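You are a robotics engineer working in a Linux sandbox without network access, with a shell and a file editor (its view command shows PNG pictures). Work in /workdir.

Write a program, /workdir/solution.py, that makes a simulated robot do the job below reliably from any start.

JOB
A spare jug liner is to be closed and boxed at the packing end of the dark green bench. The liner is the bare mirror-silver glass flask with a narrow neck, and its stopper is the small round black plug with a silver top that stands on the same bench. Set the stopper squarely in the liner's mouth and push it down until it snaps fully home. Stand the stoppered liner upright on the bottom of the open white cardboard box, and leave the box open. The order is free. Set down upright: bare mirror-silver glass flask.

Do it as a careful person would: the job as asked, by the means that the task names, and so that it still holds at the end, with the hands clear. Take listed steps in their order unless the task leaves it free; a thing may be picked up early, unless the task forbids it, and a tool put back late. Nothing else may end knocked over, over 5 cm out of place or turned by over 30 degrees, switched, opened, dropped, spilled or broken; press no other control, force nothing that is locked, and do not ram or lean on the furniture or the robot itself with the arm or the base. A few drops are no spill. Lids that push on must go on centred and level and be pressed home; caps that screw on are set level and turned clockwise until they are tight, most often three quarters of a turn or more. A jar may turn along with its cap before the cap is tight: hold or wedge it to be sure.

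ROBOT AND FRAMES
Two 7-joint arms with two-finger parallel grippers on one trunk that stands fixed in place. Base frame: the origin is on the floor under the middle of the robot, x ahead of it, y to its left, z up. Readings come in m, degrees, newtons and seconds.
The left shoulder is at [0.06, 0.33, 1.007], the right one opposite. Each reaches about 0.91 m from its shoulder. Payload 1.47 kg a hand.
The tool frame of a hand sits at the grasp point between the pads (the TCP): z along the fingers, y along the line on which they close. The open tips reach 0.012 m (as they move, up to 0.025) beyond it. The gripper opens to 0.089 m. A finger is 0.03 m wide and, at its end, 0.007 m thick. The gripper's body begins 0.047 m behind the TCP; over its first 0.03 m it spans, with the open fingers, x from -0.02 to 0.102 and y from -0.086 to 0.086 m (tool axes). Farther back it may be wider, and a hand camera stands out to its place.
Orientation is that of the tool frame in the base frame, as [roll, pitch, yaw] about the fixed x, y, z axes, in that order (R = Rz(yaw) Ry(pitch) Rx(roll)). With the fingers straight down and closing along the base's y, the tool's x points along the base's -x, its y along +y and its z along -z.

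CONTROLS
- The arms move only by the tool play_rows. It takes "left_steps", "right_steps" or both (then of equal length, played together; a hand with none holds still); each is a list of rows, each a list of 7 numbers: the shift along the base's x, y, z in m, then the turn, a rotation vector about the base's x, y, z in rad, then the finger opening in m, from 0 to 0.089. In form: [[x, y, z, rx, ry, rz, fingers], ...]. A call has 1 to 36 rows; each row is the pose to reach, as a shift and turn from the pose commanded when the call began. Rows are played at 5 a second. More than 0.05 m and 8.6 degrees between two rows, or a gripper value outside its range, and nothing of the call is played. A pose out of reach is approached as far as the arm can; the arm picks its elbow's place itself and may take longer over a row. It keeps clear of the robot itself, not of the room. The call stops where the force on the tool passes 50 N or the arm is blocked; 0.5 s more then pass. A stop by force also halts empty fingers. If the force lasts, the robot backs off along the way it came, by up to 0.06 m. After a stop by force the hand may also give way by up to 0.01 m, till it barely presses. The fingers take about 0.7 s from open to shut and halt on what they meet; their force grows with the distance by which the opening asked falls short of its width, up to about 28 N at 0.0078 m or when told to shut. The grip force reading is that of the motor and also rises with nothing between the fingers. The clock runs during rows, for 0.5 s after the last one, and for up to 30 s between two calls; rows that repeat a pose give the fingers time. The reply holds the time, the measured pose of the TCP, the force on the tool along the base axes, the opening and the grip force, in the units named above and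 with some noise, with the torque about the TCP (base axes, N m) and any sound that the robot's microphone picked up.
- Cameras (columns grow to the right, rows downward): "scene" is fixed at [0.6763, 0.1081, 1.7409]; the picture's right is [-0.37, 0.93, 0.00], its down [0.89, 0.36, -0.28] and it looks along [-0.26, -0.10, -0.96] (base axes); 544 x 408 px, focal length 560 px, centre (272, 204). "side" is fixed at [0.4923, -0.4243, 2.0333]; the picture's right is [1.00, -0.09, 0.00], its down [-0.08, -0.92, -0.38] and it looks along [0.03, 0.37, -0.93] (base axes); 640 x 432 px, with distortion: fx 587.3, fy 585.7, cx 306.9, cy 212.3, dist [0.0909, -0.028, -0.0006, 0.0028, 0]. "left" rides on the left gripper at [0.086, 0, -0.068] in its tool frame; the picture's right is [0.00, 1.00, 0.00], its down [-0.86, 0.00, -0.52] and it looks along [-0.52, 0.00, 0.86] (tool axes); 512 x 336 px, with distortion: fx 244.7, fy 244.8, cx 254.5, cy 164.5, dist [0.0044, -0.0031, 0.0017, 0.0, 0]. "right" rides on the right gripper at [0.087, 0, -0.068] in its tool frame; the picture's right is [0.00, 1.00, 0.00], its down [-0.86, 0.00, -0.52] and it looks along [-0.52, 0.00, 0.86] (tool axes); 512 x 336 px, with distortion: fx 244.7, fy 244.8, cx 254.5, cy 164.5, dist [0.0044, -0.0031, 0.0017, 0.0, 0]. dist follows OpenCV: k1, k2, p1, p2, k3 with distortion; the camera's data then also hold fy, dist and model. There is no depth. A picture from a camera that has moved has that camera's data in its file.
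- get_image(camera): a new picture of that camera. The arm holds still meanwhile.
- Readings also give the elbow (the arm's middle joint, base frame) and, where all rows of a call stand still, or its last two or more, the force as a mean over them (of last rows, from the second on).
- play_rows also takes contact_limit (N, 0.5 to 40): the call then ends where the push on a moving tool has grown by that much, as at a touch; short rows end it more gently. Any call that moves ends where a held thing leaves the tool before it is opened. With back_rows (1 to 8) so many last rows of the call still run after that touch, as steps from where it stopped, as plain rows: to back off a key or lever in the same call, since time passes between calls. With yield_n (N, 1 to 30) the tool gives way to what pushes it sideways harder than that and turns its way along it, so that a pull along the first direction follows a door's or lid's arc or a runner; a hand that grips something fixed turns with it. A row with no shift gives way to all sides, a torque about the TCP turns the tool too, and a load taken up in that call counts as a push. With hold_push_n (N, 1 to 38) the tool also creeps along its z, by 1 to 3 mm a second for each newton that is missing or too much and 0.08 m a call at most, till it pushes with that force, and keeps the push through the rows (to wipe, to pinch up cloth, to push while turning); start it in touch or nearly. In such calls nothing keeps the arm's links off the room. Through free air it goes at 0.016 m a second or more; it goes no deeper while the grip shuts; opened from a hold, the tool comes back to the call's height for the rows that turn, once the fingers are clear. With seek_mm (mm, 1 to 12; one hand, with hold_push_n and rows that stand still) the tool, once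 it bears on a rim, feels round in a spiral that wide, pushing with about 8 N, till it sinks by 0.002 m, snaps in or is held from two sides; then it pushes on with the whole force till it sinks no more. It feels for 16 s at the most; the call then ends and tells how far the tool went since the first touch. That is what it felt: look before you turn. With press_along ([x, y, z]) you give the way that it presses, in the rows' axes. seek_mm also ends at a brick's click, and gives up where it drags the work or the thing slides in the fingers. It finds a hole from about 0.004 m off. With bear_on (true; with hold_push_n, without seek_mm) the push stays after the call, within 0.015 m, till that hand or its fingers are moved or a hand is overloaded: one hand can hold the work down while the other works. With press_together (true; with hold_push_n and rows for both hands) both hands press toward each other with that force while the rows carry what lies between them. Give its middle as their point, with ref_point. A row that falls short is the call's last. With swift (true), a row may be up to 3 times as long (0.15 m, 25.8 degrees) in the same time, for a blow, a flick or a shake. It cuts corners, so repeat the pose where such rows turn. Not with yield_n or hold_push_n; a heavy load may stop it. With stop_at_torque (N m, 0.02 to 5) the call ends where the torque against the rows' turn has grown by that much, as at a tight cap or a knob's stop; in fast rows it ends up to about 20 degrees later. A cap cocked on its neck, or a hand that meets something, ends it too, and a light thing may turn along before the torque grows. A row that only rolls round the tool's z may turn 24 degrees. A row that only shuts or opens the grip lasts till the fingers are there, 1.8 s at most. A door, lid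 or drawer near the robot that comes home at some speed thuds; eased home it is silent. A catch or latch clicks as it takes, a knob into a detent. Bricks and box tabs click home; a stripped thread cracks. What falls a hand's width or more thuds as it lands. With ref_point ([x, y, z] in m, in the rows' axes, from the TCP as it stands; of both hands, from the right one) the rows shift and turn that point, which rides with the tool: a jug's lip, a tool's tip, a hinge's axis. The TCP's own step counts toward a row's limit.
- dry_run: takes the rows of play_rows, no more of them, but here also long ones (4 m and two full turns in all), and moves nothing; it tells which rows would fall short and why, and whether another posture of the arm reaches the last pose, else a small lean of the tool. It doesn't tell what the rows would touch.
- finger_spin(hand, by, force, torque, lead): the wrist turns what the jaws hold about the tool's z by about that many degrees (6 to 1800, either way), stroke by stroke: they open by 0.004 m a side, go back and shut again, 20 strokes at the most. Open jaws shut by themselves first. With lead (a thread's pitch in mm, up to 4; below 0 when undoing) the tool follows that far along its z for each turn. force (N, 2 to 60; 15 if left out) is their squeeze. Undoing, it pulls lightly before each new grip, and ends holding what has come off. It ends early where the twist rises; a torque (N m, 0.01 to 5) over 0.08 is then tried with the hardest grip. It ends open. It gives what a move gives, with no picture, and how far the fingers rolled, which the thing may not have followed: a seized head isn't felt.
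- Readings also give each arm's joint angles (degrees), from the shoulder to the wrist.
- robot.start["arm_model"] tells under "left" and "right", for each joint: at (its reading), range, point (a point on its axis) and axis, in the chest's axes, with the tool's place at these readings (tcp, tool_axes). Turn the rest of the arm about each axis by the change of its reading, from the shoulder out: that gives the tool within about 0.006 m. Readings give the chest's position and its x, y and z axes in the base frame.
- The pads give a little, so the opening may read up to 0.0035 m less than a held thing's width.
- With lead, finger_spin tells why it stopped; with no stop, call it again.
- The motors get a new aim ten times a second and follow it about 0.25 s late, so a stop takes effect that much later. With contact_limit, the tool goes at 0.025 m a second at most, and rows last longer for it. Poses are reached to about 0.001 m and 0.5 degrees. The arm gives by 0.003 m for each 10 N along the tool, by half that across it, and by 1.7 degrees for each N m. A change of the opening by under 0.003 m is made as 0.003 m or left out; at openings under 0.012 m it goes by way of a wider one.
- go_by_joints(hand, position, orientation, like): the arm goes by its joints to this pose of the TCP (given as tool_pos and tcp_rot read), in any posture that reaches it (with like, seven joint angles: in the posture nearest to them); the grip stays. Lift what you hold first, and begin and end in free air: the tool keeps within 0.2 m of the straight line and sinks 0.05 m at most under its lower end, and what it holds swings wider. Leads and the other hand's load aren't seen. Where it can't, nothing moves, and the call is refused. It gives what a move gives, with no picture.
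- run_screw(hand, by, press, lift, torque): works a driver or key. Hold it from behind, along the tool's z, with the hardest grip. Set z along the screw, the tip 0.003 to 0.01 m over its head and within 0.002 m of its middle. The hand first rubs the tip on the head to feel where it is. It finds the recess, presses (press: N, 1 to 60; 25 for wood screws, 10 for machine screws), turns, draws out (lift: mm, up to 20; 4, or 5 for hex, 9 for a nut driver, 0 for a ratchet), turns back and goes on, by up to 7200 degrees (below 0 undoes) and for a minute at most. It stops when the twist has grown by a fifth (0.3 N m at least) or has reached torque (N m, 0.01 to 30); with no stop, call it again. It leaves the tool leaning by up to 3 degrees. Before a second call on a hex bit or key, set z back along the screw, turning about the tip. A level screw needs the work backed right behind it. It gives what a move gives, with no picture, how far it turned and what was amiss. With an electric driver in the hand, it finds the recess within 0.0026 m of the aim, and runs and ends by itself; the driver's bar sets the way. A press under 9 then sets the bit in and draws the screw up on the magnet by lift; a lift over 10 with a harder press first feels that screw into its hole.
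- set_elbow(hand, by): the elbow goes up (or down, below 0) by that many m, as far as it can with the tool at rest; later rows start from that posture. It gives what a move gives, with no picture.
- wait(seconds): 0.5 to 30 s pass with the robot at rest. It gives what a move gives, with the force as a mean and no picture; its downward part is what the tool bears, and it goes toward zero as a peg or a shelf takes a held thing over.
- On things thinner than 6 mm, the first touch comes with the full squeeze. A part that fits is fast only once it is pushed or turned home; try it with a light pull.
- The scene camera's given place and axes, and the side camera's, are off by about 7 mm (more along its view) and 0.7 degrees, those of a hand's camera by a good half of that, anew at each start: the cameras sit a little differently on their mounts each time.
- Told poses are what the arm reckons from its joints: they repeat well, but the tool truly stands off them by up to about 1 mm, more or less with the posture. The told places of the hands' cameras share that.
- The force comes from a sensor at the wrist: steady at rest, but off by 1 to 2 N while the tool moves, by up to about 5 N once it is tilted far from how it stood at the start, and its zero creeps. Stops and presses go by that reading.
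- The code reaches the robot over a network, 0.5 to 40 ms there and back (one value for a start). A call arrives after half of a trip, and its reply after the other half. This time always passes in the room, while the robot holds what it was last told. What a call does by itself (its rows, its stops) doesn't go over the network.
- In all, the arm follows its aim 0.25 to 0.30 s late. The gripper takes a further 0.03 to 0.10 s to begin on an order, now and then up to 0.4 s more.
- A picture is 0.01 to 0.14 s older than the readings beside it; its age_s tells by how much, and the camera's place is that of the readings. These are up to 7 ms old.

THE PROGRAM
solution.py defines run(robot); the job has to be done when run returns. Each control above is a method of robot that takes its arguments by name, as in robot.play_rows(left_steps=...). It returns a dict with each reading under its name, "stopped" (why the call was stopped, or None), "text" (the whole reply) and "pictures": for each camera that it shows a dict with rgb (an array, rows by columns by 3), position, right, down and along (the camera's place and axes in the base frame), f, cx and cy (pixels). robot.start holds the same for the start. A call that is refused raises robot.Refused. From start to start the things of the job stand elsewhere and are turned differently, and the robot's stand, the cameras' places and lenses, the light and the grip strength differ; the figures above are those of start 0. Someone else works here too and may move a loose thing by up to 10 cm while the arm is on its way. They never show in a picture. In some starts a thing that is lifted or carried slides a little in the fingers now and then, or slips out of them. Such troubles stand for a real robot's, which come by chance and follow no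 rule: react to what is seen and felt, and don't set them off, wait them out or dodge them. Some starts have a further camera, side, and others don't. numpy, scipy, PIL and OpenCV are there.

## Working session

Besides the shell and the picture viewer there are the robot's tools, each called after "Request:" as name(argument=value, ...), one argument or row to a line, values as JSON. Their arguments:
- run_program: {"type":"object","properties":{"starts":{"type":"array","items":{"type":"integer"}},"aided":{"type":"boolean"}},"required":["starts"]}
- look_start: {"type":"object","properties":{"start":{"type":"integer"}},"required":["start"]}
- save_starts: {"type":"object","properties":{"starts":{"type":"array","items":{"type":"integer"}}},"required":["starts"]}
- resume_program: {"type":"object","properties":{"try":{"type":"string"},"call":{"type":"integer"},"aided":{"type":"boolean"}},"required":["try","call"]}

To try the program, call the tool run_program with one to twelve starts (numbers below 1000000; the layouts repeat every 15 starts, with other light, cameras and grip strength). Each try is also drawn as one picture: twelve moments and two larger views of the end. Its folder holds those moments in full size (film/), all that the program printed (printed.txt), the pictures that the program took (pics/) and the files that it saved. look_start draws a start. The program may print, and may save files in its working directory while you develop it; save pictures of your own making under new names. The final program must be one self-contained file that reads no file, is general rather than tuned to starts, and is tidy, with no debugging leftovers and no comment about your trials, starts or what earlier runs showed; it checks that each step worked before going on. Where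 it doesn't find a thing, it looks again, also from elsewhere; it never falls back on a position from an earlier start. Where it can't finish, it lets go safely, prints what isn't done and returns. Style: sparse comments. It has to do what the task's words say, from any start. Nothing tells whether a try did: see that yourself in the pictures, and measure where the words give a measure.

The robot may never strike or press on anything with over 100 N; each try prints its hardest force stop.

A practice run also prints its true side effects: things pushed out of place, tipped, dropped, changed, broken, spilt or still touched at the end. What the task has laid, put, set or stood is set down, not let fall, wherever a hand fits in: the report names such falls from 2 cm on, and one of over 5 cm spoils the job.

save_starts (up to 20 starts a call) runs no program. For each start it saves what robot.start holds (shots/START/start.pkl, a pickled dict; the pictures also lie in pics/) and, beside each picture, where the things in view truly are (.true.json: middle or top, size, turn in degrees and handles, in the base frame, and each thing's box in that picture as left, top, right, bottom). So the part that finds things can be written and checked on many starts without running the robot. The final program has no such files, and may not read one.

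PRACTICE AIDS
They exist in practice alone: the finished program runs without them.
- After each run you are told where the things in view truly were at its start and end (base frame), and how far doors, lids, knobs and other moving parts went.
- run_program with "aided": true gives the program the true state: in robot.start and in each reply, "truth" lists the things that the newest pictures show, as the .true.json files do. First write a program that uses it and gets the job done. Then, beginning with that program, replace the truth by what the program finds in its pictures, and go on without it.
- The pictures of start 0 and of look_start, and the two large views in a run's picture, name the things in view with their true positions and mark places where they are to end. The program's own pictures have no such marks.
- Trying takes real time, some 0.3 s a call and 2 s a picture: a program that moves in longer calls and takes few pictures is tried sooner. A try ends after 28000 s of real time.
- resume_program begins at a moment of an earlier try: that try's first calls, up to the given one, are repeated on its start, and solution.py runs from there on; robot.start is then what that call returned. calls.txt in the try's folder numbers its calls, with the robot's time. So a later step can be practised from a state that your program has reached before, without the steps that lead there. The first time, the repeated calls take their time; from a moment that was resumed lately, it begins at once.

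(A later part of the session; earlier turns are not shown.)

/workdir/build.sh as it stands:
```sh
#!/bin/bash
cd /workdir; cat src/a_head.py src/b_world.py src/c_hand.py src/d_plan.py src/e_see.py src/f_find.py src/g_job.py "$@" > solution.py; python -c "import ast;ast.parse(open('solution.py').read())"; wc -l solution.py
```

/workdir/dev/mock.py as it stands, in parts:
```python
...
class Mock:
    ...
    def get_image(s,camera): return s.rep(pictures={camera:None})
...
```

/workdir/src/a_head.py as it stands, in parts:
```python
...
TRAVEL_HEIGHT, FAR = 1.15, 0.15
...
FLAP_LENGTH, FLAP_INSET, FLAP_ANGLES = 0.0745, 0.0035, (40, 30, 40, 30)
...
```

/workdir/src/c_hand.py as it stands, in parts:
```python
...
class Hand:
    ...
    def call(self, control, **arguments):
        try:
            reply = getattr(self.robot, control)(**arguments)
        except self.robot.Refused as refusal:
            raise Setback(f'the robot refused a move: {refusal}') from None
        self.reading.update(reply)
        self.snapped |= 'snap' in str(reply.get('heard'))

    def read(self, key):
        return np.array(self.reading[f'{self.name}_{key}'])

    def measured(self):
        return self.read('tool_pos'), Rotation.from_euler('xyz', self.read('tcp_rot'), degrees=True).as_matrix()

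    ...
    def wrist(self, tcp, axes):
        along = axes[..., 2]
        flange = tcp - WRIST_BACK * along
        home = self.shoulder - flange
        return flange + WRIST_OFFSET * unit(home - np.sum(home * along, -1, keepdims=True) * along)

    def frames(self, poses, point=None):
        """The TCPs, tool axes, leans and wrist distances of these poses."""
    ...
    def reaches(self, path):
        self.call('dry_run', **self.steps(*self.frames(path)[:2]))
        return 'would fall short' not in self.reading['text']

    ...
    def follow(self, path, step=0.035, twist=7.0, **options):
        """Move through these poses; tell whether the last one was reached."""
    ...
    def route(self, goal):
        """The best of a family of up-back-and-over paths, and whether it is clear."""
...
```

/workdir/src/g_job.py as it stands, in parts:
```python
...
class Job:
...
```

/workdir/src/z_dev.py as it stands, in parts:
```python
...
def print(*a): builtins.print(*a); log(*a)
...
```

Request:
run_program(
  starts=[119,120,121,122,123,124,125,126,127,128,129,130],
)

```text
start 119: the program ran to its end; ended at 173 s after 95 calls; force stops 0; side effects: none; picture: runs/066_start119/film.png
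truly, at the start (base frame, m): bare glass liner middle [0.601, 0.069, 0.825], turned -100.0 degrees; gift box top [0.689, -0.237, 0.753], turned 180.0 degrees; jug box right flap middle [0.572, -0.237, 0.993], turned to 40.0 degrees (shut -90.0, open 40.0); jug box front flap middle [0.689, -0.143, 0.998], turned to 35.0 degrees (shut -90.0, open 35.0); jug box back flap middle [0.688, -0.326, 1.002], turned to 25.0 degrees (shut -90.0, open 35.0); jug stopper middle [0.6, 0.19, 0.777], turned -90.0 degrees; jug box middle [0.689, -0.237, 0.859], turned 180.0 degrees
truly, at the end (base frame, m): bare glass liner middle [0.689, -0.238, 0.828], turned -113.0 degrees; jug box right flap middle [0.572, -0.237, 0.993], turned to 40.0 degrees (shut -90.0, open 40.0); jug box back flap middle [0.688, -0.326, 1.002], turned to 25.0 degrees (shut -90.0, open 35.0); jug stopper middle [0.689, -0.238, 0.919], turned -100.0 degrees; jug box front flap middle [0.689, -0.143, 0.998], turned to 35.0 degrees (shut -90.0, open 35.0)
truly, parts that move: jug box right flap turns from -90 (shut) to 40 (open) degrees: 40 at the start, 40 to 40 on the way, 40 at the end; jug box front flap turns from -90 (shut) to 35 (open) degrees: 35 at the start, 35 to 35 on the way, 35 at the end; jug box back flap turns from -90 (shut) to 35 (open) degrees: 25 at the start, 25 to 25 on the way, 25 at the end; jug box left flap turns from -90 (shut) to 40 (open) degrees: 40 at the start, 40 to 40 on the way, 40 at the end
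Done: the stoppered liner stands upright in the open box.

start 120: the program ran to its end; ended at 365 s after 182 calls; force stops 0; side effects: none; picture: runs/066_start120/film.png
truly, at the start (base frame, m): bare glass liner middle [0.611, 0.119, 0.825], turned -22.0 degrees; gift box top [0.606, -0.138, 0.753], turned 128.0 degrees; jug box back flap middle [0.536, -0.193, 1.002], turned to 25.0 degrees (shut -90.0, open 35.0); jug box right flap middle [0.534, -0.047, 0.993], turned to 40.0 degrees (shut -90.0, open 40.0); jug box front flap middle [0.68, -0.08, 0.998], turned to 35.0 degrees (shut -90.0, open 35.0); jug box left flap middle [0.678, -0.23, 0.993], turned to 40.0 degrees (shut -90.0, open 40.0); jug box middle [0.606, -0.138, 0.859], turned 128.0 degrees; jug stopper middle [0.6, 0.24, 0.777], turned -90.0 degrees; silicone seal ring middle [0.748, 0.381, 0.922], turned -127.0 degrees; vacuum jug middle [0.743, 0.366, 0.852], turned 70.0 degrees; vacuum jug's liner middle [0.748, 0.381, 0.844], turned -127.0 degrees; leak test card middle [0.73, 0.2, 0.75], turned -93.0 degrees; silicone seal ring middle [0.699, 0.528, 0.923], turned 50.0 degrees
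truly, at the end (base frame, m): bare glass liner middle [0.608, -0.139, 0.828], turned -10.0 degrees; gift box top [0.606, -0.138, 0.753], turned 128.0 degrees; jug box back flap middle [0.536, -0.193, 1.002], turned to 25.0 degrees (shut -90.0, open 35.0); jug box right flap middle [0.534, -0.047, 0.993], turned to 40.0 degrees (shut -90.0, open 40.0); jug box left flap middle [0.678, -0.23, 0.993], turned to 40.0 degrees (shut -90.0, open 40.0); jug stopper middle [0.608, -0.139, 0.919], turned 33.0 degrees
truly, parts that move: jug box back flap turns from -90 (shut) to 35 (open) degrees: 25 at the start, 25 to 25 on the way, 25 at the end; jug box right flap turns from -90 (shut) to 40 (open) degrees: 40 at the start, 40 to 40 on the way, 40 at the end; jug box front flap turns from -90 (shut) to 35 (open) degrees: 35 at the start, 35 to 35 on the way, 35 at the end; jug box left flap turns from -90 (shut) to 40 (open) degrees: 40 at the start, 40 to 40 on the way, 40 at the end
Setback: a thing is not where it was seen before.
Setback: the left hand was stopped on its way (stopped in row 21 (left hand): the held thing left the tool; the commanded pose is now the measured one).
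Done: the stoppered liner stands upright in the open box.

start 121: the program ran to its end; ended at 279 s after 147 calls; force stops 0; side effects: none; picture: runs/066_start121/film.png
truly, at the start (base frame, m): bare glass liner middle [0.608, 0.018, 0.825], turned -176.0 degrees; gift box top [0.693, -0.263, 0.753], turned -120.0 degrees; jug box front flap middle [0.611, -0.216, 0.998], turned to 35.0 degrees (shut -90.0, open 35.0); jug box right flap middle [0.635, -0.364, 0.993], turned to 40.0 degrees (shut -90.0, open 40.0); jug box left flap middle [0.751, -0.162, 0.993], turned to 40.0 degrees (shut -90.0, open 40.0); jug box middle [0.693, -0.263, 0.859], turned -120.0 degrees; jug box back flap middle [0.77, -0.307, 1.002], turned to 25.0 degrees (shut -90.0, open 35.0); jug stopper middle [0.6, 0.14, 0.777], turned -90.0 degrees; silicone seal ring middle [0.748, 0.281, 0.922], turned -127.0 degrees
truly, at the end (base frame, m): bare glass liner middle [0.693, -0.263, 0.828], turned 157.0 degrees; gift box top [0.693, -0.263, 0.753], turned -120.0 degrees; jug box front flap middle [0.611, -0.216, 0.998], turned to 35.0 degrees (shut -90.0, open 35.0); jug box right flap middle [0.635, -0.364, 0.993], turned to 40.0 degrees (shut -90.0, open 40.0); jug stopper middle [0.693, -0.263, 0.919], turned -141.0 degrees; silicone seal ring middle [0.698, 0.429, 0.922], turned 50.0 degrees
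truly, parts that move: jug box front flap turns from -90 (shut) to 35 (open) degrees: 35 at the start, 35 to 35 on the way, 35 at the end; jug box right flap turns from -90 (shut) to 40 (open) degrees: 40 at the start, 40 to 40 on the way, 40 at the end; jug box left flap turns from -90 (shut) to 40 (open) degrees: 40 at the start, 40 to 40 on the way, 40 at the end; jug box back flap turns from -90 (shut) to 35 (open) degrees: 25 at the start, 25 to 25 on the way, 25 at the end
Setback: a thing is not where it was seen before.
Done: the stoppered liner stands upright in the open box.

start 122: the program ran to its end; ended at 185 s after 106 calls; force stops 0; side effects: none; picture: runs/066_start122/film.png
truly, at the start (base frame, m): bare glass liner middle [0.552, 0.036, 0.825], turned -81.0 degrees; gift box top [0.685, -0.228, 0.753], turned 160.0 degrees; jug box right flap middle [0.575, -0.189, 0.993], turned to 40.0 degrees (shut -90.0, open 40.0); jug box back flap middle [0.655, -0.312, 1.002], turned to 25.0 degrees (shut -90.0, open 35.0); jug box front flap middle [0.717, -0.139, 0.998], turned to 35.0 degrees (shut -90.0, open 35.0); jug stopper middle [0.6, 0.24, 0.777], turned -90.0 degrees; jug box middle [0.685, -0.228, 0.859], turned 160.0 degrees
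truly, at the end (base frame, m): bare glass liner middle [0.685, -0.229, 0.828], turned 147.0 degrees; jug box right flap middle [0.575, -0.189, 0.993], turned to 40.0 degrees (shut -90.0, open 40.0); jug box back flap middle [0.655, -0.312, 1.002], turned to 25.0 degrees (shut -90.0, open 35.0); jug stopper middle [0.685, -0.229, 0.919], turned 116.0 degrees
truly, parts that move: jug box right flap turns from -90 (shut) to 40 (open) degrees: 40 at the start, 40 to 40 on the way, 40 at the end; jug box back flap turns from -90 (shut) to 35 (open) degrees: 25 at the start, 25 to 25 on the way, 25 at the end; jug box front flap turns from -90 (shut) to 35 (open) degrees: 35 at the start, 35 to 35 on the way, 35 at the end; jug box left flap turns from -90 (shut) to 40 (open) degrees: 40 at the start, 40 to 40 on the way, 40 at the end
Done: the stoppered liner stands upright in the open box.

start 123: the program ran to its end; ended at 279 s after 154 calls; force stops 0; side effects: none; picture: runs/066_start123/film.png
truly, at the start (base frame, m): bare glass liner middle [0.576, 0.051, 0.825], turned -152.0 degrees; gift box top [0.596, -0.22, 0.753], turned -74.0 degrees; jug box front flap middle [0.505, -0.246, 0.998], turned to 35.0 degrees (shut -90.0, open 35.0); jug box left flap middle [0.564, -0.108, 0.993], turned to 40.0 degrees (shut -90.0, open 40.0); jug box back flap middle [0.681, -0.196, 1.002], turned to 25.0 degrees (shut -90.0, open 35.0); jug box right flap middle [0.628, -0.332, 0.993], turned to 40.0 degrees (shut -90.0, open 40.0); jug box middle [0.596, -0.22, 0.859], turned -74.0 degrees; jug stopper middle [0.6, 0.19, 0.777], turned -90.0 degrees
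truly, at the end (base frame, m): bare glass liner middle [0.594, -0.221, 0.828], turned -116.0 degrees; jug box front flap middle [0.505, -0.246, 0.998], turned to 35.0 degrees (shut -90.0, open 35.0); jug box right flap middle [0.628, -0.332, 0.993], turned to 40.0 degrees (shut -90.0, open 40.0); jug box left flap middle [0.564, -0.108, 0.993], turned to 40.0 degrees (shut -90.0, open 40.0); jug stopper middle [0.594, -0.221, 0.919], turned -37.0 degrees; jug box back flap middle [0.681, -0.196, 1.002], turned to 25.0 degrees (shut -90.0, open 35.0); jug box middle [0.596, -0.22, 0.859], turned -74.0 degrees
truly, parts that move: jug box front flap turns from -90 (shut) to 35 (open) degrees: 35 at the start, 35 to 35 on the way, 35 at the end; jug box left flap turns from -90 (shut) to 40 (open) degrees: 40 at the start, 40 to 40 on the way, 40 at the end; jug box back flap turns from -90 (shut) to 35 (open) degrees: 25 at the start, 25 to 25 on the way, 25 at the end; jug box right flap turns from -90 (shut) to 40 (open) degrees: 40 at the start, 40 to 40 on the way, 40 at the end
Setback: a thing is not where it was seen before.
Done: the stoppered liner stands upright in the open box.

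start 124: the program ran to its end; ended at 185 s after 94 calls; force stops 0; side effects: none; picture: runs/066_start124/film.png
truly, at the start (base frame, m): bare glass liner middle [0.565, 0.014, 0.825], turned 3.0 degrees; gift box top [0.538, -0.24, 0.753], turned -70.0 degrees; jug box front flap middle [0.45, -0.272, 0.998], turned to 35.0 degrees (shut -90.0, open 35.0); jug box left flap middle [0.498, -0.13, 0.993], turned to 40.0 degrees (shut -90.0, open 40.0); jug box back flap middle [0.621, -0.21, 1.002], turned to 25.0 degrees (shut -90.0, open 35.0); jug box right flap middle [0.578, -0.35, 0.993], turned to 40.0 degrees (shut -90.0, open 40.0); jug stopper middle [0.55, 0.19, 0.777], turned -90.0 degrees; jug box middle [0.538, -0.24, 0.859], turned -70.0 degrees; silicone seal ring middle [0.698, 0.331, 0.922], turned -127.0 degrees; vacuum jug middle [0.693, 0.316, 0.852], turned 70.0 degrees; silicone seal ring middle [0.649, 0.478, 0.923], turned 50.0 degrees; vacuum jug's liner middle [0.698, 0.331, 0.844], turned -127.0 degrees; vacuum jug middle [0.658, 0.465, 0.852], turned 125.0 degrees; leak test card middle [0.68, 0.15, 0.75], turned -93.0 degrees; vacuum jug's liner middle [0.649, 0.478, 0.845], turned 50.0 degrees; jug base middle [0.698, 0.331, 0.759], turned 70.0 degrees
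truly, at the end (base frame, m): bare glass liner middle [0.54, -0.238, 0.828], turned 115.0 degrees; gift box top [0.538, -0.24, 0.753], turned -70.0 degrees; jug box front flap middle [0.45, -0.272, 0.998], turned to 35.0 degrees (shut -90.0, open 35.0); jug box right flap middle [0.578, -0.35, 0.993], turned to 40.0 degrees (shut -90.0, open 40.0); jug box left flap middle [0.498, -0.13, 0.993], turned to 40.0 degrees (shut -90.0, open 40.0); jug stopper middle [0.54, -0.238, 0.919], turned 6.0 degrees; jug box back flap middle [0.621, -0.209, 1.002], turned to 25.0 degrees (shut -90.0, open 35.0); jug box middle [0.538, -0.24, 0.859], turned -70.0 degrees; silicone seal ring middle [0.649, 0.478, 0.923], turned 50.0 degrees; silicone seal ring middle [0.698, 0.331, 0.922], turned -127.0 degrees
truly, parts that move: jug box front flap turns from -90 (shut) to 35 (open) degrees: 35 at the start, 35 to 35 on the way, 35 at the end; jug box left flap turns from -90 (shut) to 40 (open) degrees: 40 at the start, 40 to 40 on the way, 40 at the end; jug box back flap turns from -90 (shut) to 35 (open) degrees: 25 at the start, 25 to 25 on the way, 25 at the end; jug box right flap turns from -90 (shut) to 40 (open) degrees: 40 at the start, 40 to 40 on the way, 40 at the end
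Done: the stoppered liner stands upright in the open box.

start 125: the program ran to its end; ended at 165 s after 87 calls; force stops 0; side effects: none; picture: runs/066_start125/film.png
truly, at the start (base frame, m): bare glass liner middle [0.511, -0.023, 0.825], turned -88.0 degrees; gift box top [0.549, -0.223, 0.753], turned -61.0 degrees; jug box left flap middle [0.493, -0.121, 0.993], turned to 40.0 degrees (shut -90.0, open 40.0); jug box front flap middle [0.466, -0.268, 0.998], turned to 35.0 degrees (shut -90.0, open 35.0); jug box back flap middle [0.627, -0.181, 1.002], turned to 25.0 degrees (shut -90.0, open 35.0); jug box right flap middle [0.605, -0.325, 0.993], turned to 40.0 degrees (shut -90.0, open 40.0); jug box middle [0.549, -0.223, 0.859], turned -61.0 degrees; jug stopper middle [0.55, 0.14, 0.777], turned -90.0 degrees; silicone seal ring middle [0.698, 0.281, 0.922], turned -127.0 degrees; marker pen middle [0.72, -0.06, 0.759], turned -80.0 degrees; vacuum jug middle [0.693, 0.266, 0.852], turned 70.0 degrees
truly, at the end (base frame, m): bare glass liner middle [0.549, -0.224, 0.828], turned -170.0 degrees; gift box top [0.549, -0.223, 0.753], turned -61.0 degrees; jug box front flap middle [0.466, -0.268, 0.998], turned to 35.0 degrees (shut -90.0, open 35.0); jug box left flap middle [0.493, -0.121, 0.993], turned to 40.0 degrees (shut -90.0, open 40.0); jug box right flap middle [0.605, -0.325, 0.993], turned to 40.0 degrees (shut -90.0, open 40.0); jug stopper middle [0.549, -0.224, 0.919], turned 148.0 degrees; jug box back flap middle [0.627, -0.18, 1.002], turned to 25.0 degrees (shut -90.0, open 35.0); jug box middle [0.549, -0.223, 0.859], turned -61.0 degrees; silicone seal ring middle [0.649, 0.428, 0.923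], turned 50.0 degrees; silicone seal ring middle [0.698, 0.281, 0.922], turned -127.0 degrees; vacuum jug middle [0.658, 0.415, 0.852], turned 125.0 degrees
truly, parts that move: jug box left flap turns from -90 (shut) to 40 (open) degrees: 40 at the start, 40 to 40 on the way, 40 at the end; jug box front flap turns from -90 (shut) to 35 (open) degrees: 35 at the start, 35 to 35 on the way, 35 at the end; jug box back flap turns from -90 (shut) to 35 (open) degrees: 25 at the start, 25 to 25 on the way, 25 at the end; jug box right flap turns from -90 (shut) to 40 (open) degrees: 40 at the start, 40 to 40 on the way, 40 at the end
Done: the stoppered liner stands upright in the open box.

start 126: the program ran to its end; ended at 238 s after 131 calls; force stops 0; side effects: none; picture: runs/066_start126/film.png
truly, at the start (base frame, m): bare glass liner middle [0.6, 0.027, 0.825], turned -144.0 degrees; gift box top [0.619, -0.216, 0.753], turned -67.0 degrees; jug box front flap middle [0.533, -0.254, 0.998], turned to 35.0 degrees (shut -90.0, open 35.0); jug box left flap middle [0.572, -0.109, 0.993], turned to 40.0 degrees (shut -90.0, open 40.0); jug stopper middle [0.55, 0.24, 0.777], turned -90.0 degrees; jug box right flap middle [0.665, -0.323, 0.993], turned to 40.0 degrees (shut -90.0, open 40.0); jug box back flap middle [0.7, -0.181, 1.002], turned to 25.0 degrees (shut -90.0, open 35.0); silicone seal ring middle [0.698, 0.381, 0.922], turned -127.0 degrees; jug box middle [0.619, -0.216, 0.859], turned -67.0 degrees; vacuum jug middle [0.693, 0.366, 0.852], turned 70.0 degrees; vacuum jug's liner middle [0.698, 0.381, 0.844], turned -127.0 degrees; silicone seal ring middle [0.649, 0.528, 0.923], turned 50.0 degrees; vacuum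 jug middle [0.658, 0.515, 0.852], turned 125.0 degrees; leak test card middle [0.68, 0.2, 0.75], turned -93.0 degrees; jug base middle [0.698, 0.381, 0.759], turned 70.0 degrees; packing paper middle [0.614, 0.49, 0.75], its own corners [[0.464, 0.67, 0.75], [0.464, 0.31, 0.75], [0.764, 0.31, 0.75], [0.764, 0.67, 0.75]], 100% lying open
truly, at the end (base frame, m): bare glass liner middle [0.51, 0.088, 0.825], turned -153.0 degrees; gift box top [0.619, -0.216, 0.753], turned -67.0 degrees; jug box left flap middle [0.572, -0.109, 0.993], turned to 40.0 degrees (shut -90.0, open 40.0); jug box front flap middle [0.533, -0.254, 0.998], turned to 35.0 degrees (shut -90.0, open 35.0); jug box back flap middle [0.7, -0.181, 1.002], turned to 25.0 degrees (shut -90.0, open 35.0); jug stopper middle [0.556, 0.247, 0.777], turned -53.0 degrees; silicone seal ring middle [0.698, 0.381, 0.922], turned -127.0 degrees; silicone seal ring middle [0.649, 0.528, 0.923], turned 50.0 degrees; jug box middle [0.619, -0.216, 0.859], turned -67.0 degrees
truly, parts that move: jug box front flap turns from -90 (shut) to 35 (open) degrees: 35 at the start, 35 to 35 on the way, 35 at the end; jug box left flap turns from -90 (shut) to 40 (open) degrees: 40 at the start, 40 to 40 on the way, 40 at the end; jug box right flap turns from -90 (shut) to 40 (open) degrees: 40 at the start, 40 to 40 on the way, 40 at the end; jug box back flap turns from -90 (shut) to 35 (open) degrees: 25 at the start, 25 to 25 on the way, 25 at the end
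Setback: a thing is not where it was seen before.
Setback: the right hand was stopped on its way (stopped in row 7 (right hand): the held thing left the tool; the commanded pose is now the measured one).
Setback: the right hand was stopped on its way (None).
Setback: the right hand was stopped on its way (None).
Setback: the right hand was stopped on its way (None).
Setback: the right hand was stopped on its way (None).
Setback: the right hand was stopped on its way (None).
While clearing up: the right hand was stopped on its way (None).
Not done: the liner is not stoppered and not standing in the box.

start 127: the program ran to its end; ended at 182 s after 102 calls; force stops 0; side effects: none; picture: runs/066_start127/film.png
truly, at the start (base frame, m): bare glass liner middle [0.608, -0.06, 0.825], turned 50.0 degrees; gift box top [0.597, -0.315, 0.753], turned -14.0 degrees; jug box left flap middle [0.484, -0.287, 0.993], turned to 40.0 degrees (shut -90.0, open 40.0); jug box back flap middle [0.619, -0.229, 1.002], turned to 25.0 degrees (shut -90.0, open 35.0); jug box front flap middle [0.574, -0.406, 0.998], turned to 35.0 degrees (shut -90.0, open 35.0); jug box middle [0.597, -0.315, 0.859], turned -14.0 degrees; jug box right flap middle [0.71, -0.344, 0.993], turned to 40.0 degrees (shut -90.0, open 40.0); jug stopper middle [0.6, 0.14, 0.777], turned -90.0 degrees; silicone seal ring middle [0.748, 0.281, 0.922], turned -127.0 degrees
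truly, at the end (base frame, m): bare glass liner middle [0.598, -0.317, 0.828], turned 40.0 degrees; gift box top [0.597, -0.315, 0.753], turned -14.0 degrees; jug box left flap middle [0.484, -0.287, 0.993], turned to 40.0 degrees (shut -90.0, open 40.0); jug box front flap middle [0.574, -0.406, 0.998], turned to 35.0 degrees (shut -90.0, open 35.0); jug box back flap middle [0.619, -0.229, 1.002], turned to 25.0 degrees (shut -90.0, open 35.0); jug stopper middle [0.598, -0.317, 0.919], turned -52.0 degrees; jug box middle [0.597, -0.315, 0.859], turned -14.0 degrees; jug box right flap middle [0.71, -0.344, 0.993], turned to 40.0 degrees (shut -90.0, open 40.0); silicone seal ring middle [0.699, 0.428, 0.923], turned 50.0 degrees
truly, parts that move: jug box left flap turns from -90 (shut) to 40 (open) degrees: 40 at the start, 40 to 40 on the way, 40 at the end; jug box back flap turns from -90 (shut) to 35 (open) degrees: 25 at the start, 25 to 25 on the way, 25 at the end; jug box front flap turns from -90 (shut) to 35 (open) degrees: 35 at the start, 35 to 35 on the way, 35 at the end; jug box right flap turns from -90 (shut) to 40 (open) degrees: 40 at the start, 40 to 40 on the way, 40 at the end
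Done: the stoppered liner stands upright in the open box.

start 128: the program ran to its end; ended at 277 s after 141 calls; force stops 0; side effects: none; picture: runs/066_start128/film.png
truly, at the start (base frame, m): bare glass liner middle [0.583, 0.077, 0.825], turned 167.0 degrees; gift box top [0.729, -0.223, 0.753], turned 99.0 degrees; jug box back flap middle [0.641, -0.237, 1.002], turned to 25.0 degrees (shut -90.0, open 35.0); jug box right flap middle [0.711, -0.108, 0.993], turned to 40.0 degrees (shut -90.0, open 40.0); jug box left flap middle [0.747, -0.338, 0.993], turned to 40.0 degrees (shut -90.0, open 40.0); jug box middle [0.729, -0.223, 0.859], turned 99.0 degrees; jug box front flap middle [0.822, -0.208, 0.998], turned to 35.0 degrees (shut -90.0, open 35.0); jug stopper middle [0.6, 0.24, 0.777], turned -90.0 degrees
truly, at the end (base frame, m): bare glass liner middle [0.73, -0.222, 0.828], turned -8.0 degrees; gift box top [0.729, -0.223, 0.753], turned 99.0 degrees; jug box back flap middle [0.641, -0.237, 1.002], turned to 25.0 degrees (shut -90.0, open 35.0); jug box left flap middle [0.747, -0.338, 0.993], turned to 40.0 degrees (shut -90.0, open 40.0)
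truly, parts that move: jug box back flap turns from -90 (shut) to 35 (open) degrees: 25 at the start, 25 to 25 on the way, 25 at the end; jug box right flap turns from -90 (shut) to 40 (open) degrees: 40 at the start, 40 to 40 on the way, 40 at the end; jug box left flap turns from -90 (shut) to 40 (open) degrees: 40 at the start, 40 to 40 on the way, 40 at the end; jug box front flap turns from -90 (shut) to 35 (open) degrees: 35 at the start, 35 to 35 on the way, 35 at the end
Setback: a thing is not where it was seen before.
Done: the stoppered liner stands upright in the open box.

start 129: the program ran to its end; ended at 187 s after 95 calls; force stops 0; side effects: none; picture: runs/066_start129/film.png
truly, at the start (base frame, m): bare glass liner middle [0.553, 0.019, 0.825], turned -6.0 degrees; gift box top [0.675, -0.176, 0.753], turned -72.0 degrees; jug box front flap middle [0.585, -0.205, 0.998], turned to 35.0 degrees (shut -90.0, open 35.0); jug box left flap middle [0.639, -0.065, 0.993], turned to 40.0 degrees (shut -90.0, open 40.0); jug stopper middle [0.6, 0.24, 0.777], turned -90.0 degrees; jug box right flap middle [0.711, -0.287, 0.993], turned to 40.0 degrees (shut -90.0, open 40.0); jug box back flap middle [0.759, -0.149, 1.002], turned to 25.0 degrees (shut -90.0, open 35.0); silicone seal ring middle [0.748, 0.381, 0.922], turned -127.0 degrees; jug box middle [0.675, -0.176, 0.859], turned -72.0 degrees; vacuum jug middle [0.743, 0.366, 0.852], turned 70.0 degrees; vacuum jug's liner middle [0.748, 0.381, 0.844], turned -127.0 degrees
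truly, at the end (base frame, m): bare glass liner middle [0.676, -0.174, 0.828], turned 93.0 degrees; jug box front flap middle [0.585, -0.205, 0.998], turned to 35.0 degrees (shut -90.0, open 35.0); jug box right flap middle [0.711, -0.287, 0.993], turned to 40.0 degrees (shut -90.0, open 40.0); jug box left flap middle [0.639, -0.065, 0.993], turned to 40.0 degrees (shut -90.0, open 40.0); jug stopper middle [0.676, -0.174, 0.919], turned 1.0 degrees
truly, parts that move: jug box front flap turns from -90 (shut) to 35 (open) degrees: 35 at the start, 35 to 35 on the way, 35 at the end; jug box left flap turns from -90 (shut) to 40 (open) degrees: 40 at the start, 40 to 40 on the way, 40 at the end; jug box right flap turns from -90 (shut) to 40 (open) degrees: 40 at the start, 40 to 40 on the way, 40 at the end; jug box back flap turns from -90 (shut) to 35 (open) degrees: 25 at the start, 25 to 25 on the way, 25 at the end
Done: the stoppered liner stands upright in the open box.

start 130: the program ran to its end; ended at 350 s after 179 calls; force stops 0; side effects: none; picture: runs/066_start130/film.png
truly, at the start (base frame, m): bare glass liner middle [0.592, 0.069, 0.825], turned -108.0 degrees; gift box top [0.702, -0.226, 0.753], turned -22.0 degrees; jug box left flap middle [0.594, -0.183, 0.993], turned to 40.0 degrees (shut -90.0, open 40.0); jug box front flap middle [0.667, -0.314, 0.998], turned to 35.0 degrees (shut -90.0, open 35.0); jug box back flap middle [0.735, -0.144, 1.002], turned to 25.0 degrees (shut -90.0, open 35.0); jug box middle [0.702, -0.226, 0.859], turned -22.0 degrees; jug box right flap middle [0.811, -0.269, 0.993], turned to 40.0 degrees (shut -90.0, open 40.0); jug stopper middle [0.6, 0.24, 0.777],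 turned -90.0 degrees; tape dispenser middle [0.72, -0.38, 0.786], turned 0.0 degrees
truly, at the end (base frame, m): bare glass liner middle [0.704, -0.227, 0.828], turned -162.0 degrees; gift box top [0.702, -0.226, 0.753], turned -22.0 degrees; jug box left flap middle [0.594, -0.183, 0.993], turned to 40.0 degrees (shut -90.0, open 40.0); jug box front flap middle [0.667, -0.314, 0.998], turned to 35.0 degrees (shut -90.0, open 35.0); jug stopper middle [0.704, -0.227, 0.919], turned -83.0 degrees
truly, parts that move: jug box left flap turns from -90 (shut) to 40 (open) degrees: 40 at the start, 40 to 40 on the way, 40 at the end; jug box front flap turns from -90 (shut) to 35 (open) degrees: 35 at the start, 35 to 35 on the way, 35 at the end; jug box back flap turns from -90 (shut) to 35 (open) degrees: 25 at the start, 25 to 25 on the way, 25 at the end; jug box right flap turns from -90 (shut) to 40 (open) degrees: 40 at the start, 40 to 40 on the way, 40 at the end
Setback: a thing is not where it was seen before.
Done: the stoppered liner stands upright in the open box.
```

```bash
cd /workdir; python - <<'E'
from PIL import Image
out=Image.new('RGB',(1280,1600))
out.paste(Image.open('runs/066_start126/film.png'),(0,0))
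out.paste(Image.open('runs/066_start120/film.png').crop((0,0,1280,600)),(0,1000))
out.save('dev/s.png')
E
awk '{printf "%s:%s:%s ", $1,$2,substr($4,1,4)}' runs/066_start126/calls.txt | cut -c560-1900
```

```text
5:78.9:wait 46:79.8:set_ 47:84.2:play 48:84.2:get_ 49:84.2:get_ 50:87.6:play 51:87.6:get_ 52:89.8:play 53:89.9:get_ 54:92.3:play 55:98.7:play 56:102.1:play 57:103.7:play 58:105.9:play 59:107.8:play 60:107.8:get_ 61:112.0:play 62:112.0:get_ 63:115.2:play 64:115.2:get_ 65:117.5:play 66:117.5:get_ 67:122.3:play 68:127.2:play 69:127.2:dry_ 70:128.7:play 71:131.4:play 72:133.2:play 73:134.9:play 74:136.0:wait 75:137.1:wait 76:139.6:wait 77:141.6:play 78:145.8:play 79:149.3:play 80:149.3:get_ 81:149.4:get_ 82:152.0:play 83:152.1:get_ 84:154.3:play 85:154.3:get_ 86:157.1:play 87:160.3:play 88:160.3:get_ 89:162.6:play 90:162.6:get_ 91:165.0:play 92:172.8:play 93:172.9:get_ 94:176.9:play 95:176.9:get_ 96:180.4:play 97:180.5:get_ 98:181.6:set_ 99:183.7:play 100:183.7:get_ 101:188.8:play 102:193.6:play 103:193.6:dry_ 104:195.2:play 105:197.9:play 106:199.7:play 107:206.8:play 108:208.2:play 109:209.8:play 110:211.3:play 111:213.5:play 112:217.4:play 113:218.9:play 114:220.1:set_ 115:221.1:play 116:222.2:wait 117:223.3:wait 118:224.8:set_ 119:225.6:play 120:226.7:wait 121:227.8:wait 122:228.7:play 123:229.8:wait 124:230.9:wait 125:231.7:play 126:232.8:wait 127:233.9:wait 128:234.7:play 129:235.8:wait 130:237.0:wait 131:237.8:play 
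```

View /workdir/dev/s.png

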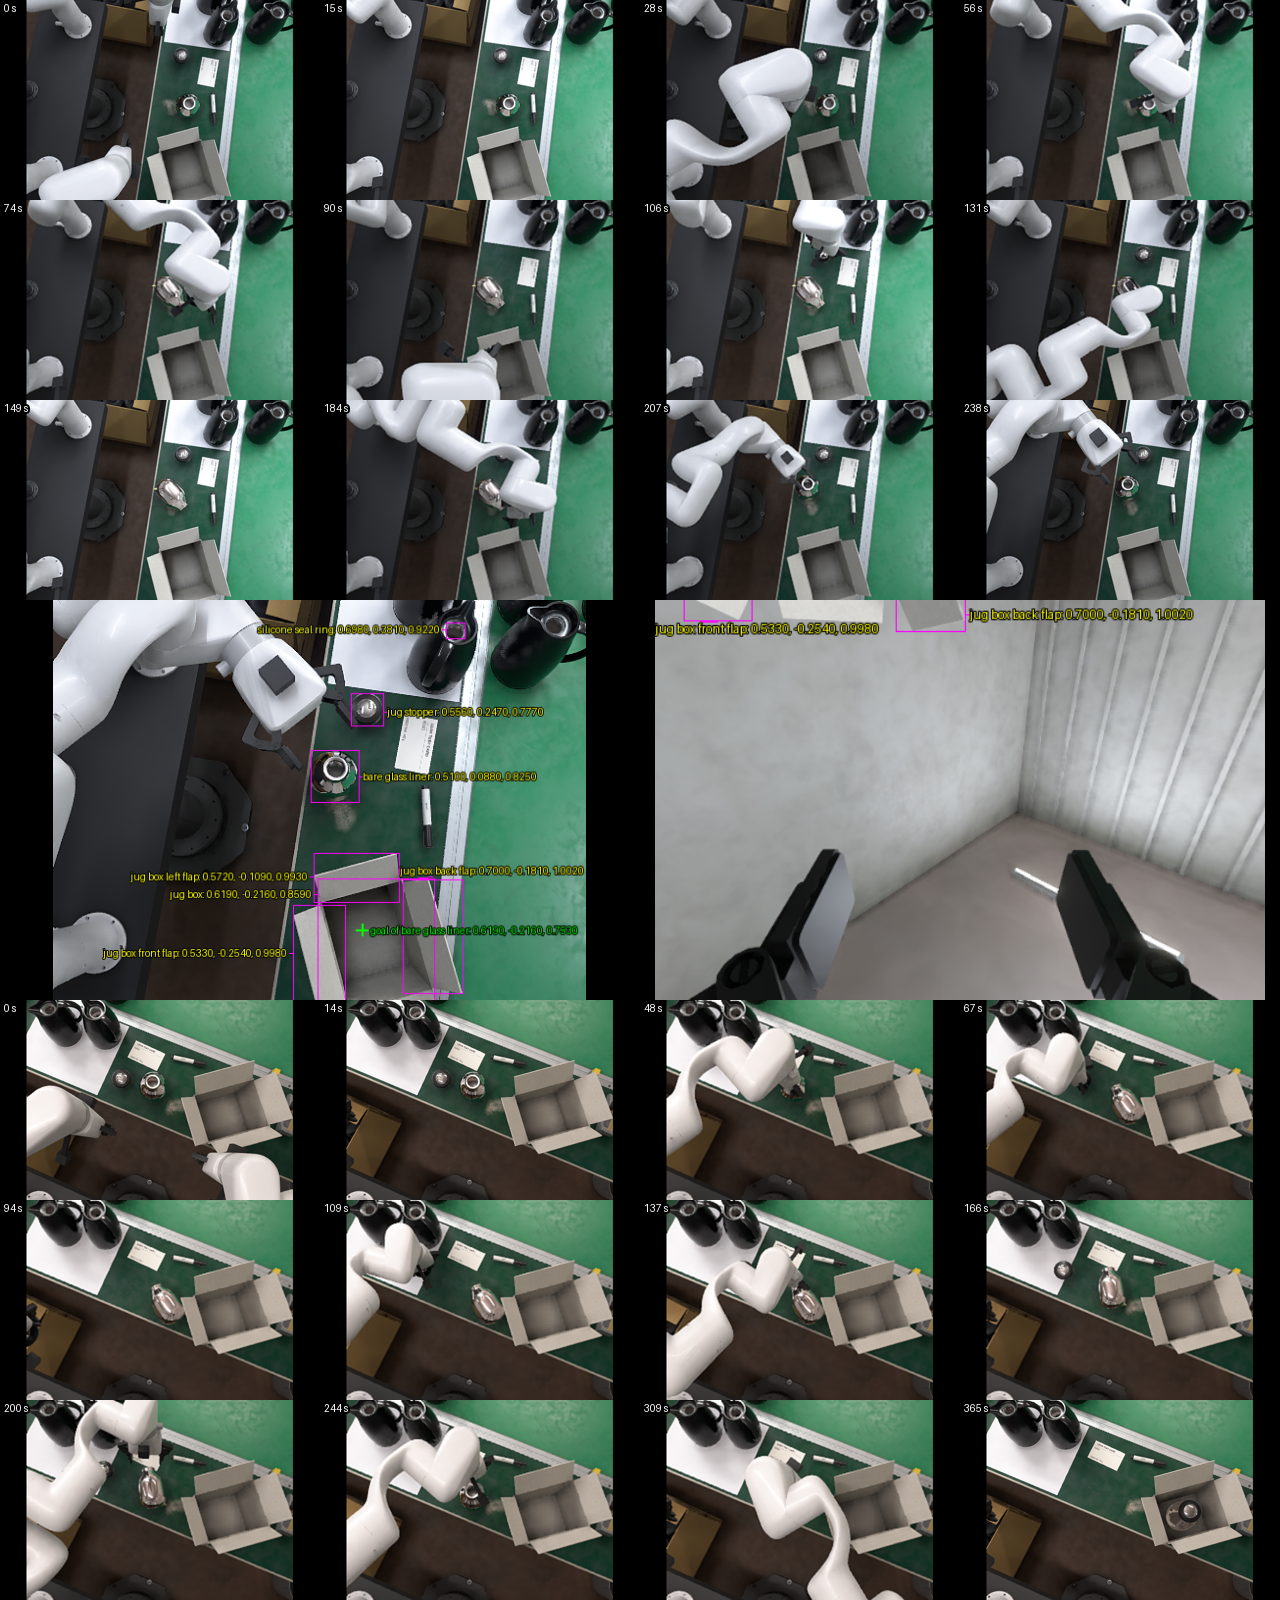

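```bash
cd /workdir; cat > src/z_state.py <<'E'


def run(robot):
    np.set_printoptions(precision=3, suppress=True, linewidth=200)
    job = Job(robot); w = job.world
    T = {}
    for cam in ('side', 'scene', 'right', 'left'):
        for t in robot.get_image(camera=cam)['truth']: T[t['name']] = t
    print({k: v for k, v in T['bare glass liner'].items() if k not in ('box', 'name')})
    for h in job.hands:
        print(h.name, h.pose, h.read('opening'), h.read('joint angles'), h.read('elbow'), 'wrist', h.wrist(*h.measured()))
    h = job.hands[1]
    if h.read('opening') > 0.08:
        print(robot.start['arm_model']['right']['range'])
        b = T['jug box']; w.box = np.array([*b['centre'][:2], b['yaw'], *FLAP_ANGLES]); w.edge = 0.455
        path, clear = h.route([0.33, -0.33, TRAVEL_HEIGHT, -70, 0]); print(path, clear)
        h.reaches(np.linspace(h.pose, path[-1], 8)[1:]); print(h.reading['text'][:600])
E
./build.sh src/z_state.py
```

```text
1645 solution.py
```

Request:
resume_program(
  try="066_start126",
  call=113,
  aided=true,
)

```text
start 126: the program crashed; ended at 219 s after 4 calls; force stops 0; side effects: none; picture: runs/067_start126/film.png
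truly, at the start (base frame, m): bare glass liner middle [0.6, 0.027, 0.825], turned -144.0 degrees; gift box top [0.619, -0.216, 0.753], turned -67.0 degrees; jug box front flap middle [0.533, -0.254, 0.998], turned to 35.0 degrees (shut -90.0, open 35.0); jug box left flap middle [0.572, -0.109, 0.993], turned to 40.0 degrees (shut -90.0, open 40.0); jug stopper middle [0.55, 0.24, 0.777], turned -90.0 degrees; jug box right flap middle [0.665, -0.323, 0.993], turned to 40.0 degrees (shut -90.0, open 40.0); jug box back flap middle [0.7, -0.181, 1.002], turned to 25.0 degrees (shut -90.0, open 35.0); silicone seal ring middle [0.698, 0.381, 0.922], turned -127.0 degrees; jug box middle [0.619, -0.216, 0.859], turned -67.0 degrees; vacuum jug middle [0.693, 0.366, 0.852], turned 70.0 degrees; vacuum jug's liner middle [0.698, 0.381, 0.844], turned -127.0 degrees; silicone seal ring middle [0.649, 0.528, 0.923], turned 50.0 degrees; vacuum jug middle [0.658, 0.515, 0.852], turned 125.0 degrees; leak test card middle [0.68, 0.2, 0.75], turned -93.0 degrees; jug base middle [0.698, 0.381, 0.759], turned 70.0 degrees; packing paper middle [0.614, 0.49, 0.75], its own corners [[0.464, 0.67, 0.75], [0.464, 0.31, 0.75], [0.764, 0.31, 0.75], [0.764, 0.67, 0.75]], 100% lying open
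truly, at the end (base frame, m): bare glass liner middle [0.51, 0.088, 0.825], turned -153.0 degrees; gift box top [0.619, -0.216, 0.753], turned -67.0 degrees; jug box left flap middle [0.572, -0.109, 0.993], turned to 40.0 degrees (shut -90.0, open 40.0); jug box back flap middle [0.7, -0.181, 1.002], turned to 25.0 degrees (shut -90.0, open 35.0); jug box front flap middle [0.533, -0.254, 0.998], turned to 35.0 degrees (shut -90.0, open 35.0); jug stopper middle [0.556, 0.247, 0.777], turned -53.0 degrees; silicone seal ring middle [0.698, 0.381, 0.922], turned -127.0 degrees; silicone seal ring middle [0.649, 0.528, 0.923], turned 50.0 degrees; vacuum jug middle [0.693, 0.366, 0.852], turned 70.0 degrees
truly, parts that move: jug box front flap turns from -90 (shut) to 35 (open) degrees: 35 at the start, 35 to 35 on the way, 35 at the end; jug box left flap turns from -90 (shut) to 40 (open) degrees: 40 at the start, 40 to 40 on the way, 40 at the end; jug box right flap turns from -90 (shut) to 40 (open) degrees: 40 at the start, 40 to 40 on the way, 40 at the end; jug box back flap turns from -90 (shut) to 35 (open) degrees: 25 at the start, 25 to 25 on the way, 25 at the end
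{'centre': [0.51, 0.088, 0.825], 'size': [0.1, 0.1, 0.151], 'yaw': -153.0, 'tilt': 0, 'foot_top_z': [0.75, 0.901]}
left [ 0.329  0.331  1.149 69.8    0.   ] 0.0888 [ 48.8 -45.  -26.2 118.2 -18.7 102.9 -84.9] [-0.037  0.476  1.247] wrist [0.253 0.331 1.396]
right [  0.496   0.099   1.15  -40.8    90.   ] 0.0888 [106.5  59.8 -73.8  73.  -34.4  80.2 -85.3] [ 0.034 -0.066  1.142] wrist [0.261 0.204 1.133]
[[-175.0, 175.0], [-116.0, 118.0], [-175.0, 175.0], [-3.0, 181.0], [-175.0, 175.0], [-95.0, 178.0], [-175.0, 175.0]]
Traceback (most recent call last):
  File "solution.py", line 1643, in run
    b = T['jug box']; w.box = np.array([*b['centre'][:2], b['yaw'], *FLAP_ANGLES]); w.edge = 0.455
        ~^^^^^^^^^^^
KeyError: 'jug box'
```

Request:
resume_program(
  try="066_start126",
  call=72,
  aided=true,
)

```text
start 126: the program ran to its end; ended at 133 s after 4 calls; force stops 0; side effects: liner tipped; liner is still touched; picture: runs/068_start126/film.png
truly, at the start (base frame, m): bare glass liner middle [0.6, 0.027, 0.825], turned -144.0 degrees; gift box top [0.619, -0.216, 0.753], turned -67.0 degrees; jug box front flap middle [0.533, -0.254, 0.998], turned to 35.0 degrees (shut -90.0, open 35.0); jug box left flap middle [0.572, -0.109, 0.993], turned to 40.0 degrees (shut -90.0, open 40.0); jug stopper middle [0.55, 0.24, 0.777], turned -90.0 degrees; jug box right flap middle [0.665, -0.323, 0.993], turned to 40.0 degrees (shut -90.0, open 40.0); jug box back flap middle [0.7, -0.181, 1.002], turned to 25.0 degrees (shut -90.0, open 35.0); silicone seal ring middle [0.698, 0.381, 0.922], turned -127.0 degrees; jug box middle [0.619, -0.216, 0.859], turned -67.0 degrees; vacuum jug middle [0.693, 0.366, 0.852], turned 70.0 degrees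; vacuum jug's liner middle [0.698, 0.381, 0.844], turned -127.0 degrees; silicone seal ring middle [0.649, 0.528, 0.923], turned 50.0 degrees; vacuum jug middle [0.658, 0.515, 0.852], turned 125.0 degrees; leak test card middle [0.68, 0.2, 0.75], turned -93.0 degrees; jug base middle [0.698, 0.381, 0.759], turned 70.0 degrees; packing paper middle [0.614, 0.49, 0.75], its own corners [[0.464, 0.67, 0.75], [0.464, 0.31, 0.75], [0.764, 0.31, 0.75], [0.764, 0.67, 0.75]], 100% lying open
truly, at the end (base frame, m): bare glass liner middle [0.524, 0.076, 0.796], turned -133.0 degrees; gift box top [0.619, -0.216, 0.753], turned -67.0 degrees; marker pen middle [0.72, 0.04, 0.759], turned -80.0 degrees; leak test card middle [0.68, 0.2, 0.75], turned -93.0 degrees; jug box left flap middle [0.572, -0.109, 0.993], turned to 40.0 degrees (shut -90.0, open 40.0); jug stopper middle [0.556, 0.247, 0.777], turned -53.0 degrees; jug box middle [0.619, -0.216, 0.859], turned -67.0 degrees; jug box back flap middle [0.7, -0.181, 1.002], turned to 25.0 degrees (shut -90.0, open 35.0); jug box front flap middle [0.533, -0.254, 0.998], turned to 35.0 degrees (shut -90.0, open 35.0); vacuum jug middle [0.693, 0.366, 0.852], turned 70.0 degrees; vacuum jug's liner middle [0.698, 0.381, 0.844], turned -127.0 degrees; jug base middle [0.698, 0.381, 0.759], turned 70.0 degrees; silicone seal ring middle [0.698, 0.381, 0.922], turned -127.0 degrees; jug box right flap middle [0.665, -0.323, 0.993], turned to 40.0 degrees (shut -90.0, open 40.0); tape dispenser middle [0.67, -0.38, 0.786], turned 0.0 degrees; silicone seal ring middle [0.649, 0.528, 0.923], turned 50.0 degrees
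truly, parts that move: jug box front flap turns from -90 (shut) to 35 (open) degrees: 35 at the start, 35 to 35 on the way, 35 at the end; jug box left flap turns from -90 (shut) to 40 (open) degrees: 40 at the start, 40 to 40 on the way, 40 at the end; jug box right flap turns from -90 (shut) to 40 (open) degrees: 40 at the start, 40 to 40 on the way, 40 at the end; jug box back flap turns from -90 (shut) to 35 (open) degrees: 25 at the start, 25 to 25 on the way, 25 at the end
{'centre': [0.524, 0.076, 0.796], 'size': [0.1, 0.1, 0.151], 'yaw': -133.0, 'tilt': 90, 'foot_top_z': [0.731, 0.862]}
left [ 0.33  0.33  1.15 69.9   0.1 ] 0.0888 [ 21.2 -38.7 -12.3 119.1  -7.9  98.6 -99.8] [-0.069  0.392  1.268] wrist [0.253 0.33  1.396]
right [  0.582   0.022   0.812 -43.5     0.1  ] 0.0464 [ 23.3  41.5  14.2  84.9 -11.5  55.2 -95.7] [ 0.268 -0.226  1.193] wrist [ 0.519 -0.019  1.059]
```

```bash
cd /workdir; cat > src/z_state.py <<'E'


def run(robot):
    np.set_printoptions(precision=3, suppress=True, linewidth=200)
    job = Job(robot); w = job.world; h = job.hands[1]
    w.box = np.array([0.619, -0.216, -67, *FLAP_ANGLES]); w.edge = 0.455
    print(h.pose, h.read('joint angles'))
    goal = np.array([0.33, -0.33, TRAVEL_HEIGHT, -70, 0])
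    path, clear = h.route(goal); print(path, clear)
    h.reaches(np.linspace(h.pose, path[-1], 8)[1:]); print(h.reading['text'][:700])
    print(h.follow(path), h.reading['text'][:500], h.pose)
    tcp, axes = h.frames(goal)[:2]
    h.call('go_by_joints', hand='right', position=tcp[0].tolist(), orientation=Rotation.from_matrix(axes[0]).as_euler('xyz', degrees=True).tolist(), like=[8, -37, -4, 119, -3, 98, -106])
    print(h.reading['text'][:300], h.measured()[0], h.read('joint angles'))
E
./build.sh src/z_state.py
```

```text
1642 solution.py
```

Request:
resume_program(
  try="066_start126",
  call=117,
)

```text
start 126: the program ran to its end; ended at 227 s after 3 calls; force stops 0; side effects: none; picture: runs/069_start126/film.png
truly, at the start (base frame, m): bare glass liner middle [0.6, 0.027, 0.825], turned -144.0 degrees; gift box top [0.619, -0.216, 0.753], turned -67.0 degrees; jug box front flap middle [0.533, -0.254, 0.998], turned to 35.0 degrees (shut -90.0, open 35.0); jug box left flap middle [0.572, -0.109, 0.993], turned to 40.0 degrees (shut -90.0, open 40.0); jug stopper middle [0.55, 0.24, 0.777], turned -90.0 degrees; jug box right flap middle [0.665, -0.323, 0.993], turned to 40.0 degrees (shut -90.0, open 40.0); jug box back flap middle [0.7, -0.181, 1.002], turned to 25.0 degrees (shut -90.0, open 35.0); silicone seal ring middle [0.698, 0.381, 0.922], turned -127.0 degrees; jug box middle [0.619, -0.216, 0.859], turned -67.0 degrees; vacuum jug middle [0.693, 0.366, 0.852], turned 70.0 degrees; vacuum jug's liner middle [0.698, 0.381, 0.844], turned -127.0 degrees; silicone seal ring middle [0.649, 0.528, 0.923], turned 50.0 degrees; vacuum jug middle [0.658, 0.515, 0.852], turned 125.0 degrees; leak test card middle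 [0.68, 0.2, 0.75], turned -93.0 degrees; jug base middle [0.698, 0.381, 0.759], turned 70.0 degrees; packing paper middle [0.614, 0.49, 0.75], its own corners [[0.464, 0.67, 0.75], [0.464, 0.31, 0.75], [0.764, 0.31, 0.75], [0.764, 0.67, 0.75]], 100% lying open
truly, at the end (base frame, m): bare glass liner middle [0.51, 0.088, 0.825], turned -153.0 degrees; gift box top [0.619, -0.216, 0.753], turned -67.0 degrees; jug box front flap middle [0.533, -0.254, 0.998], turned to 35.0 degrees (shut -90.0, open 35.0); jug box left flap middle [0.572, -0.109, 0.993], turned to 40.0 degrees (shut -90.0, open 40.0); jug box right flap middle [0.665, -0.323, 0.993], turned to 40.0 degrees (shut -90.0, open 40.0); jug box back flap middle [0.7, -0.181, 1.002], turned to 25.0 degrees (shut -90.0, open 35.0); silicone seal ring middle [0.698, 0.381, 0.922], turned -127.0 degrees; jug stopper middle [0.556, 0.247, 0.777], turned -53.0 degrees; jug box middle [0.619, -0.216, 0.859], turned -67.0 degrees; silicone seal ring middle [0.649, 0.528, 0.923], turned 50.0 degrees
truly, parts that move: jug box front flap turns from -90 (shut) to 35 (open) degrees: 35 at the start, 35 to 35 on the way, 35 at the end; jug box left flap turns from -90 (shut) to 40 (open) degrees: 40 at the start, 40 to 40 on the way, 40 at the end; jug box right flap turns from -90 (shut) to 40 (open) degrees: 40 at the start, 40 to 40 on the way, 40 at the end; jug box back flap turns from -90 (shut) to 35 (open) degrees: 25 at the start, 25 to 25 on the way, 25 at the end
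[  0.486   0.073   1.15  -42.499  84.7  ] [110.1  54.6 -74.4  78.4 -33.5  80.7 -85.2]
[[  0.486   0.073   1.15  -42.499  84.7  ]
 [  0.408  -0.128   1.15  -56.249  42.35 ]
 [  0.408  -0.128   1.15  -56.249  42.35 ]
 [  0.33   -0.33    1.15  -70.      0.   ]
 [  0.33   -0.33    1.15  -70.      0.   ]] True
right hand would fall short: row 1, 2, 3, 4, 5, 6, 7 (row 1: the arm would meet the other arm; short by 0.062 m and 12.0 degrees; another posture of the arm reaches the last pose)
False t: 224.1
left_tool_pos: [0.3294, 0.3306, 1.1495]
left_tcp_rot: [-179.8, 0.0, -110.2]
left_force: [-0.4, 0.1, 0.3]
left_wrist_torque: [-0.03, -0.03, 0.0]
left_opening: 0.0888
left_grip_force: 0.0
left_joint angles: [48.8, -45.0, -26.2, 118.2, -18.7, 102.9, -84.9]
left_elbow: [-0.0369, 0.4761, 1.247]
right_tool_pos: [0.4863, 0.0733, 1.1502]
right_tcp_rot: [-179.7, 84.7, 137.8]
right_force: [-0.4, 0.6, -1.6]
right_wrist_torque: [-0.14, -0.16, -0.03]
right_opening: 0.0888
right_grip_force: 0.1
right [  0.486   0.073   1.15  -42.499  84.7  ]
t: 227.1
left_tool_pos: [0.3293, 0.3304, 1.1496]
left_tcp_rot: [-179.8, 0.1, -110.2]
left_force: [0.2, 0.1, 0.8]
left_wrist_torque: [-0.04, 0.03, 0.01]
left_opening: 0.0888
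left_grip_force: 0.0
left_joint angles: [48.8, -45.0, -26.2, 118.2, -18.7, 102.9, -84.9]
left_elbow: [-0.0369, 0.4761, 1.247]
r [ 0.33  -0.33   1.149] [   7.5  -37.3   -4.5  119.1   -2.5   98.  -106.4]
```

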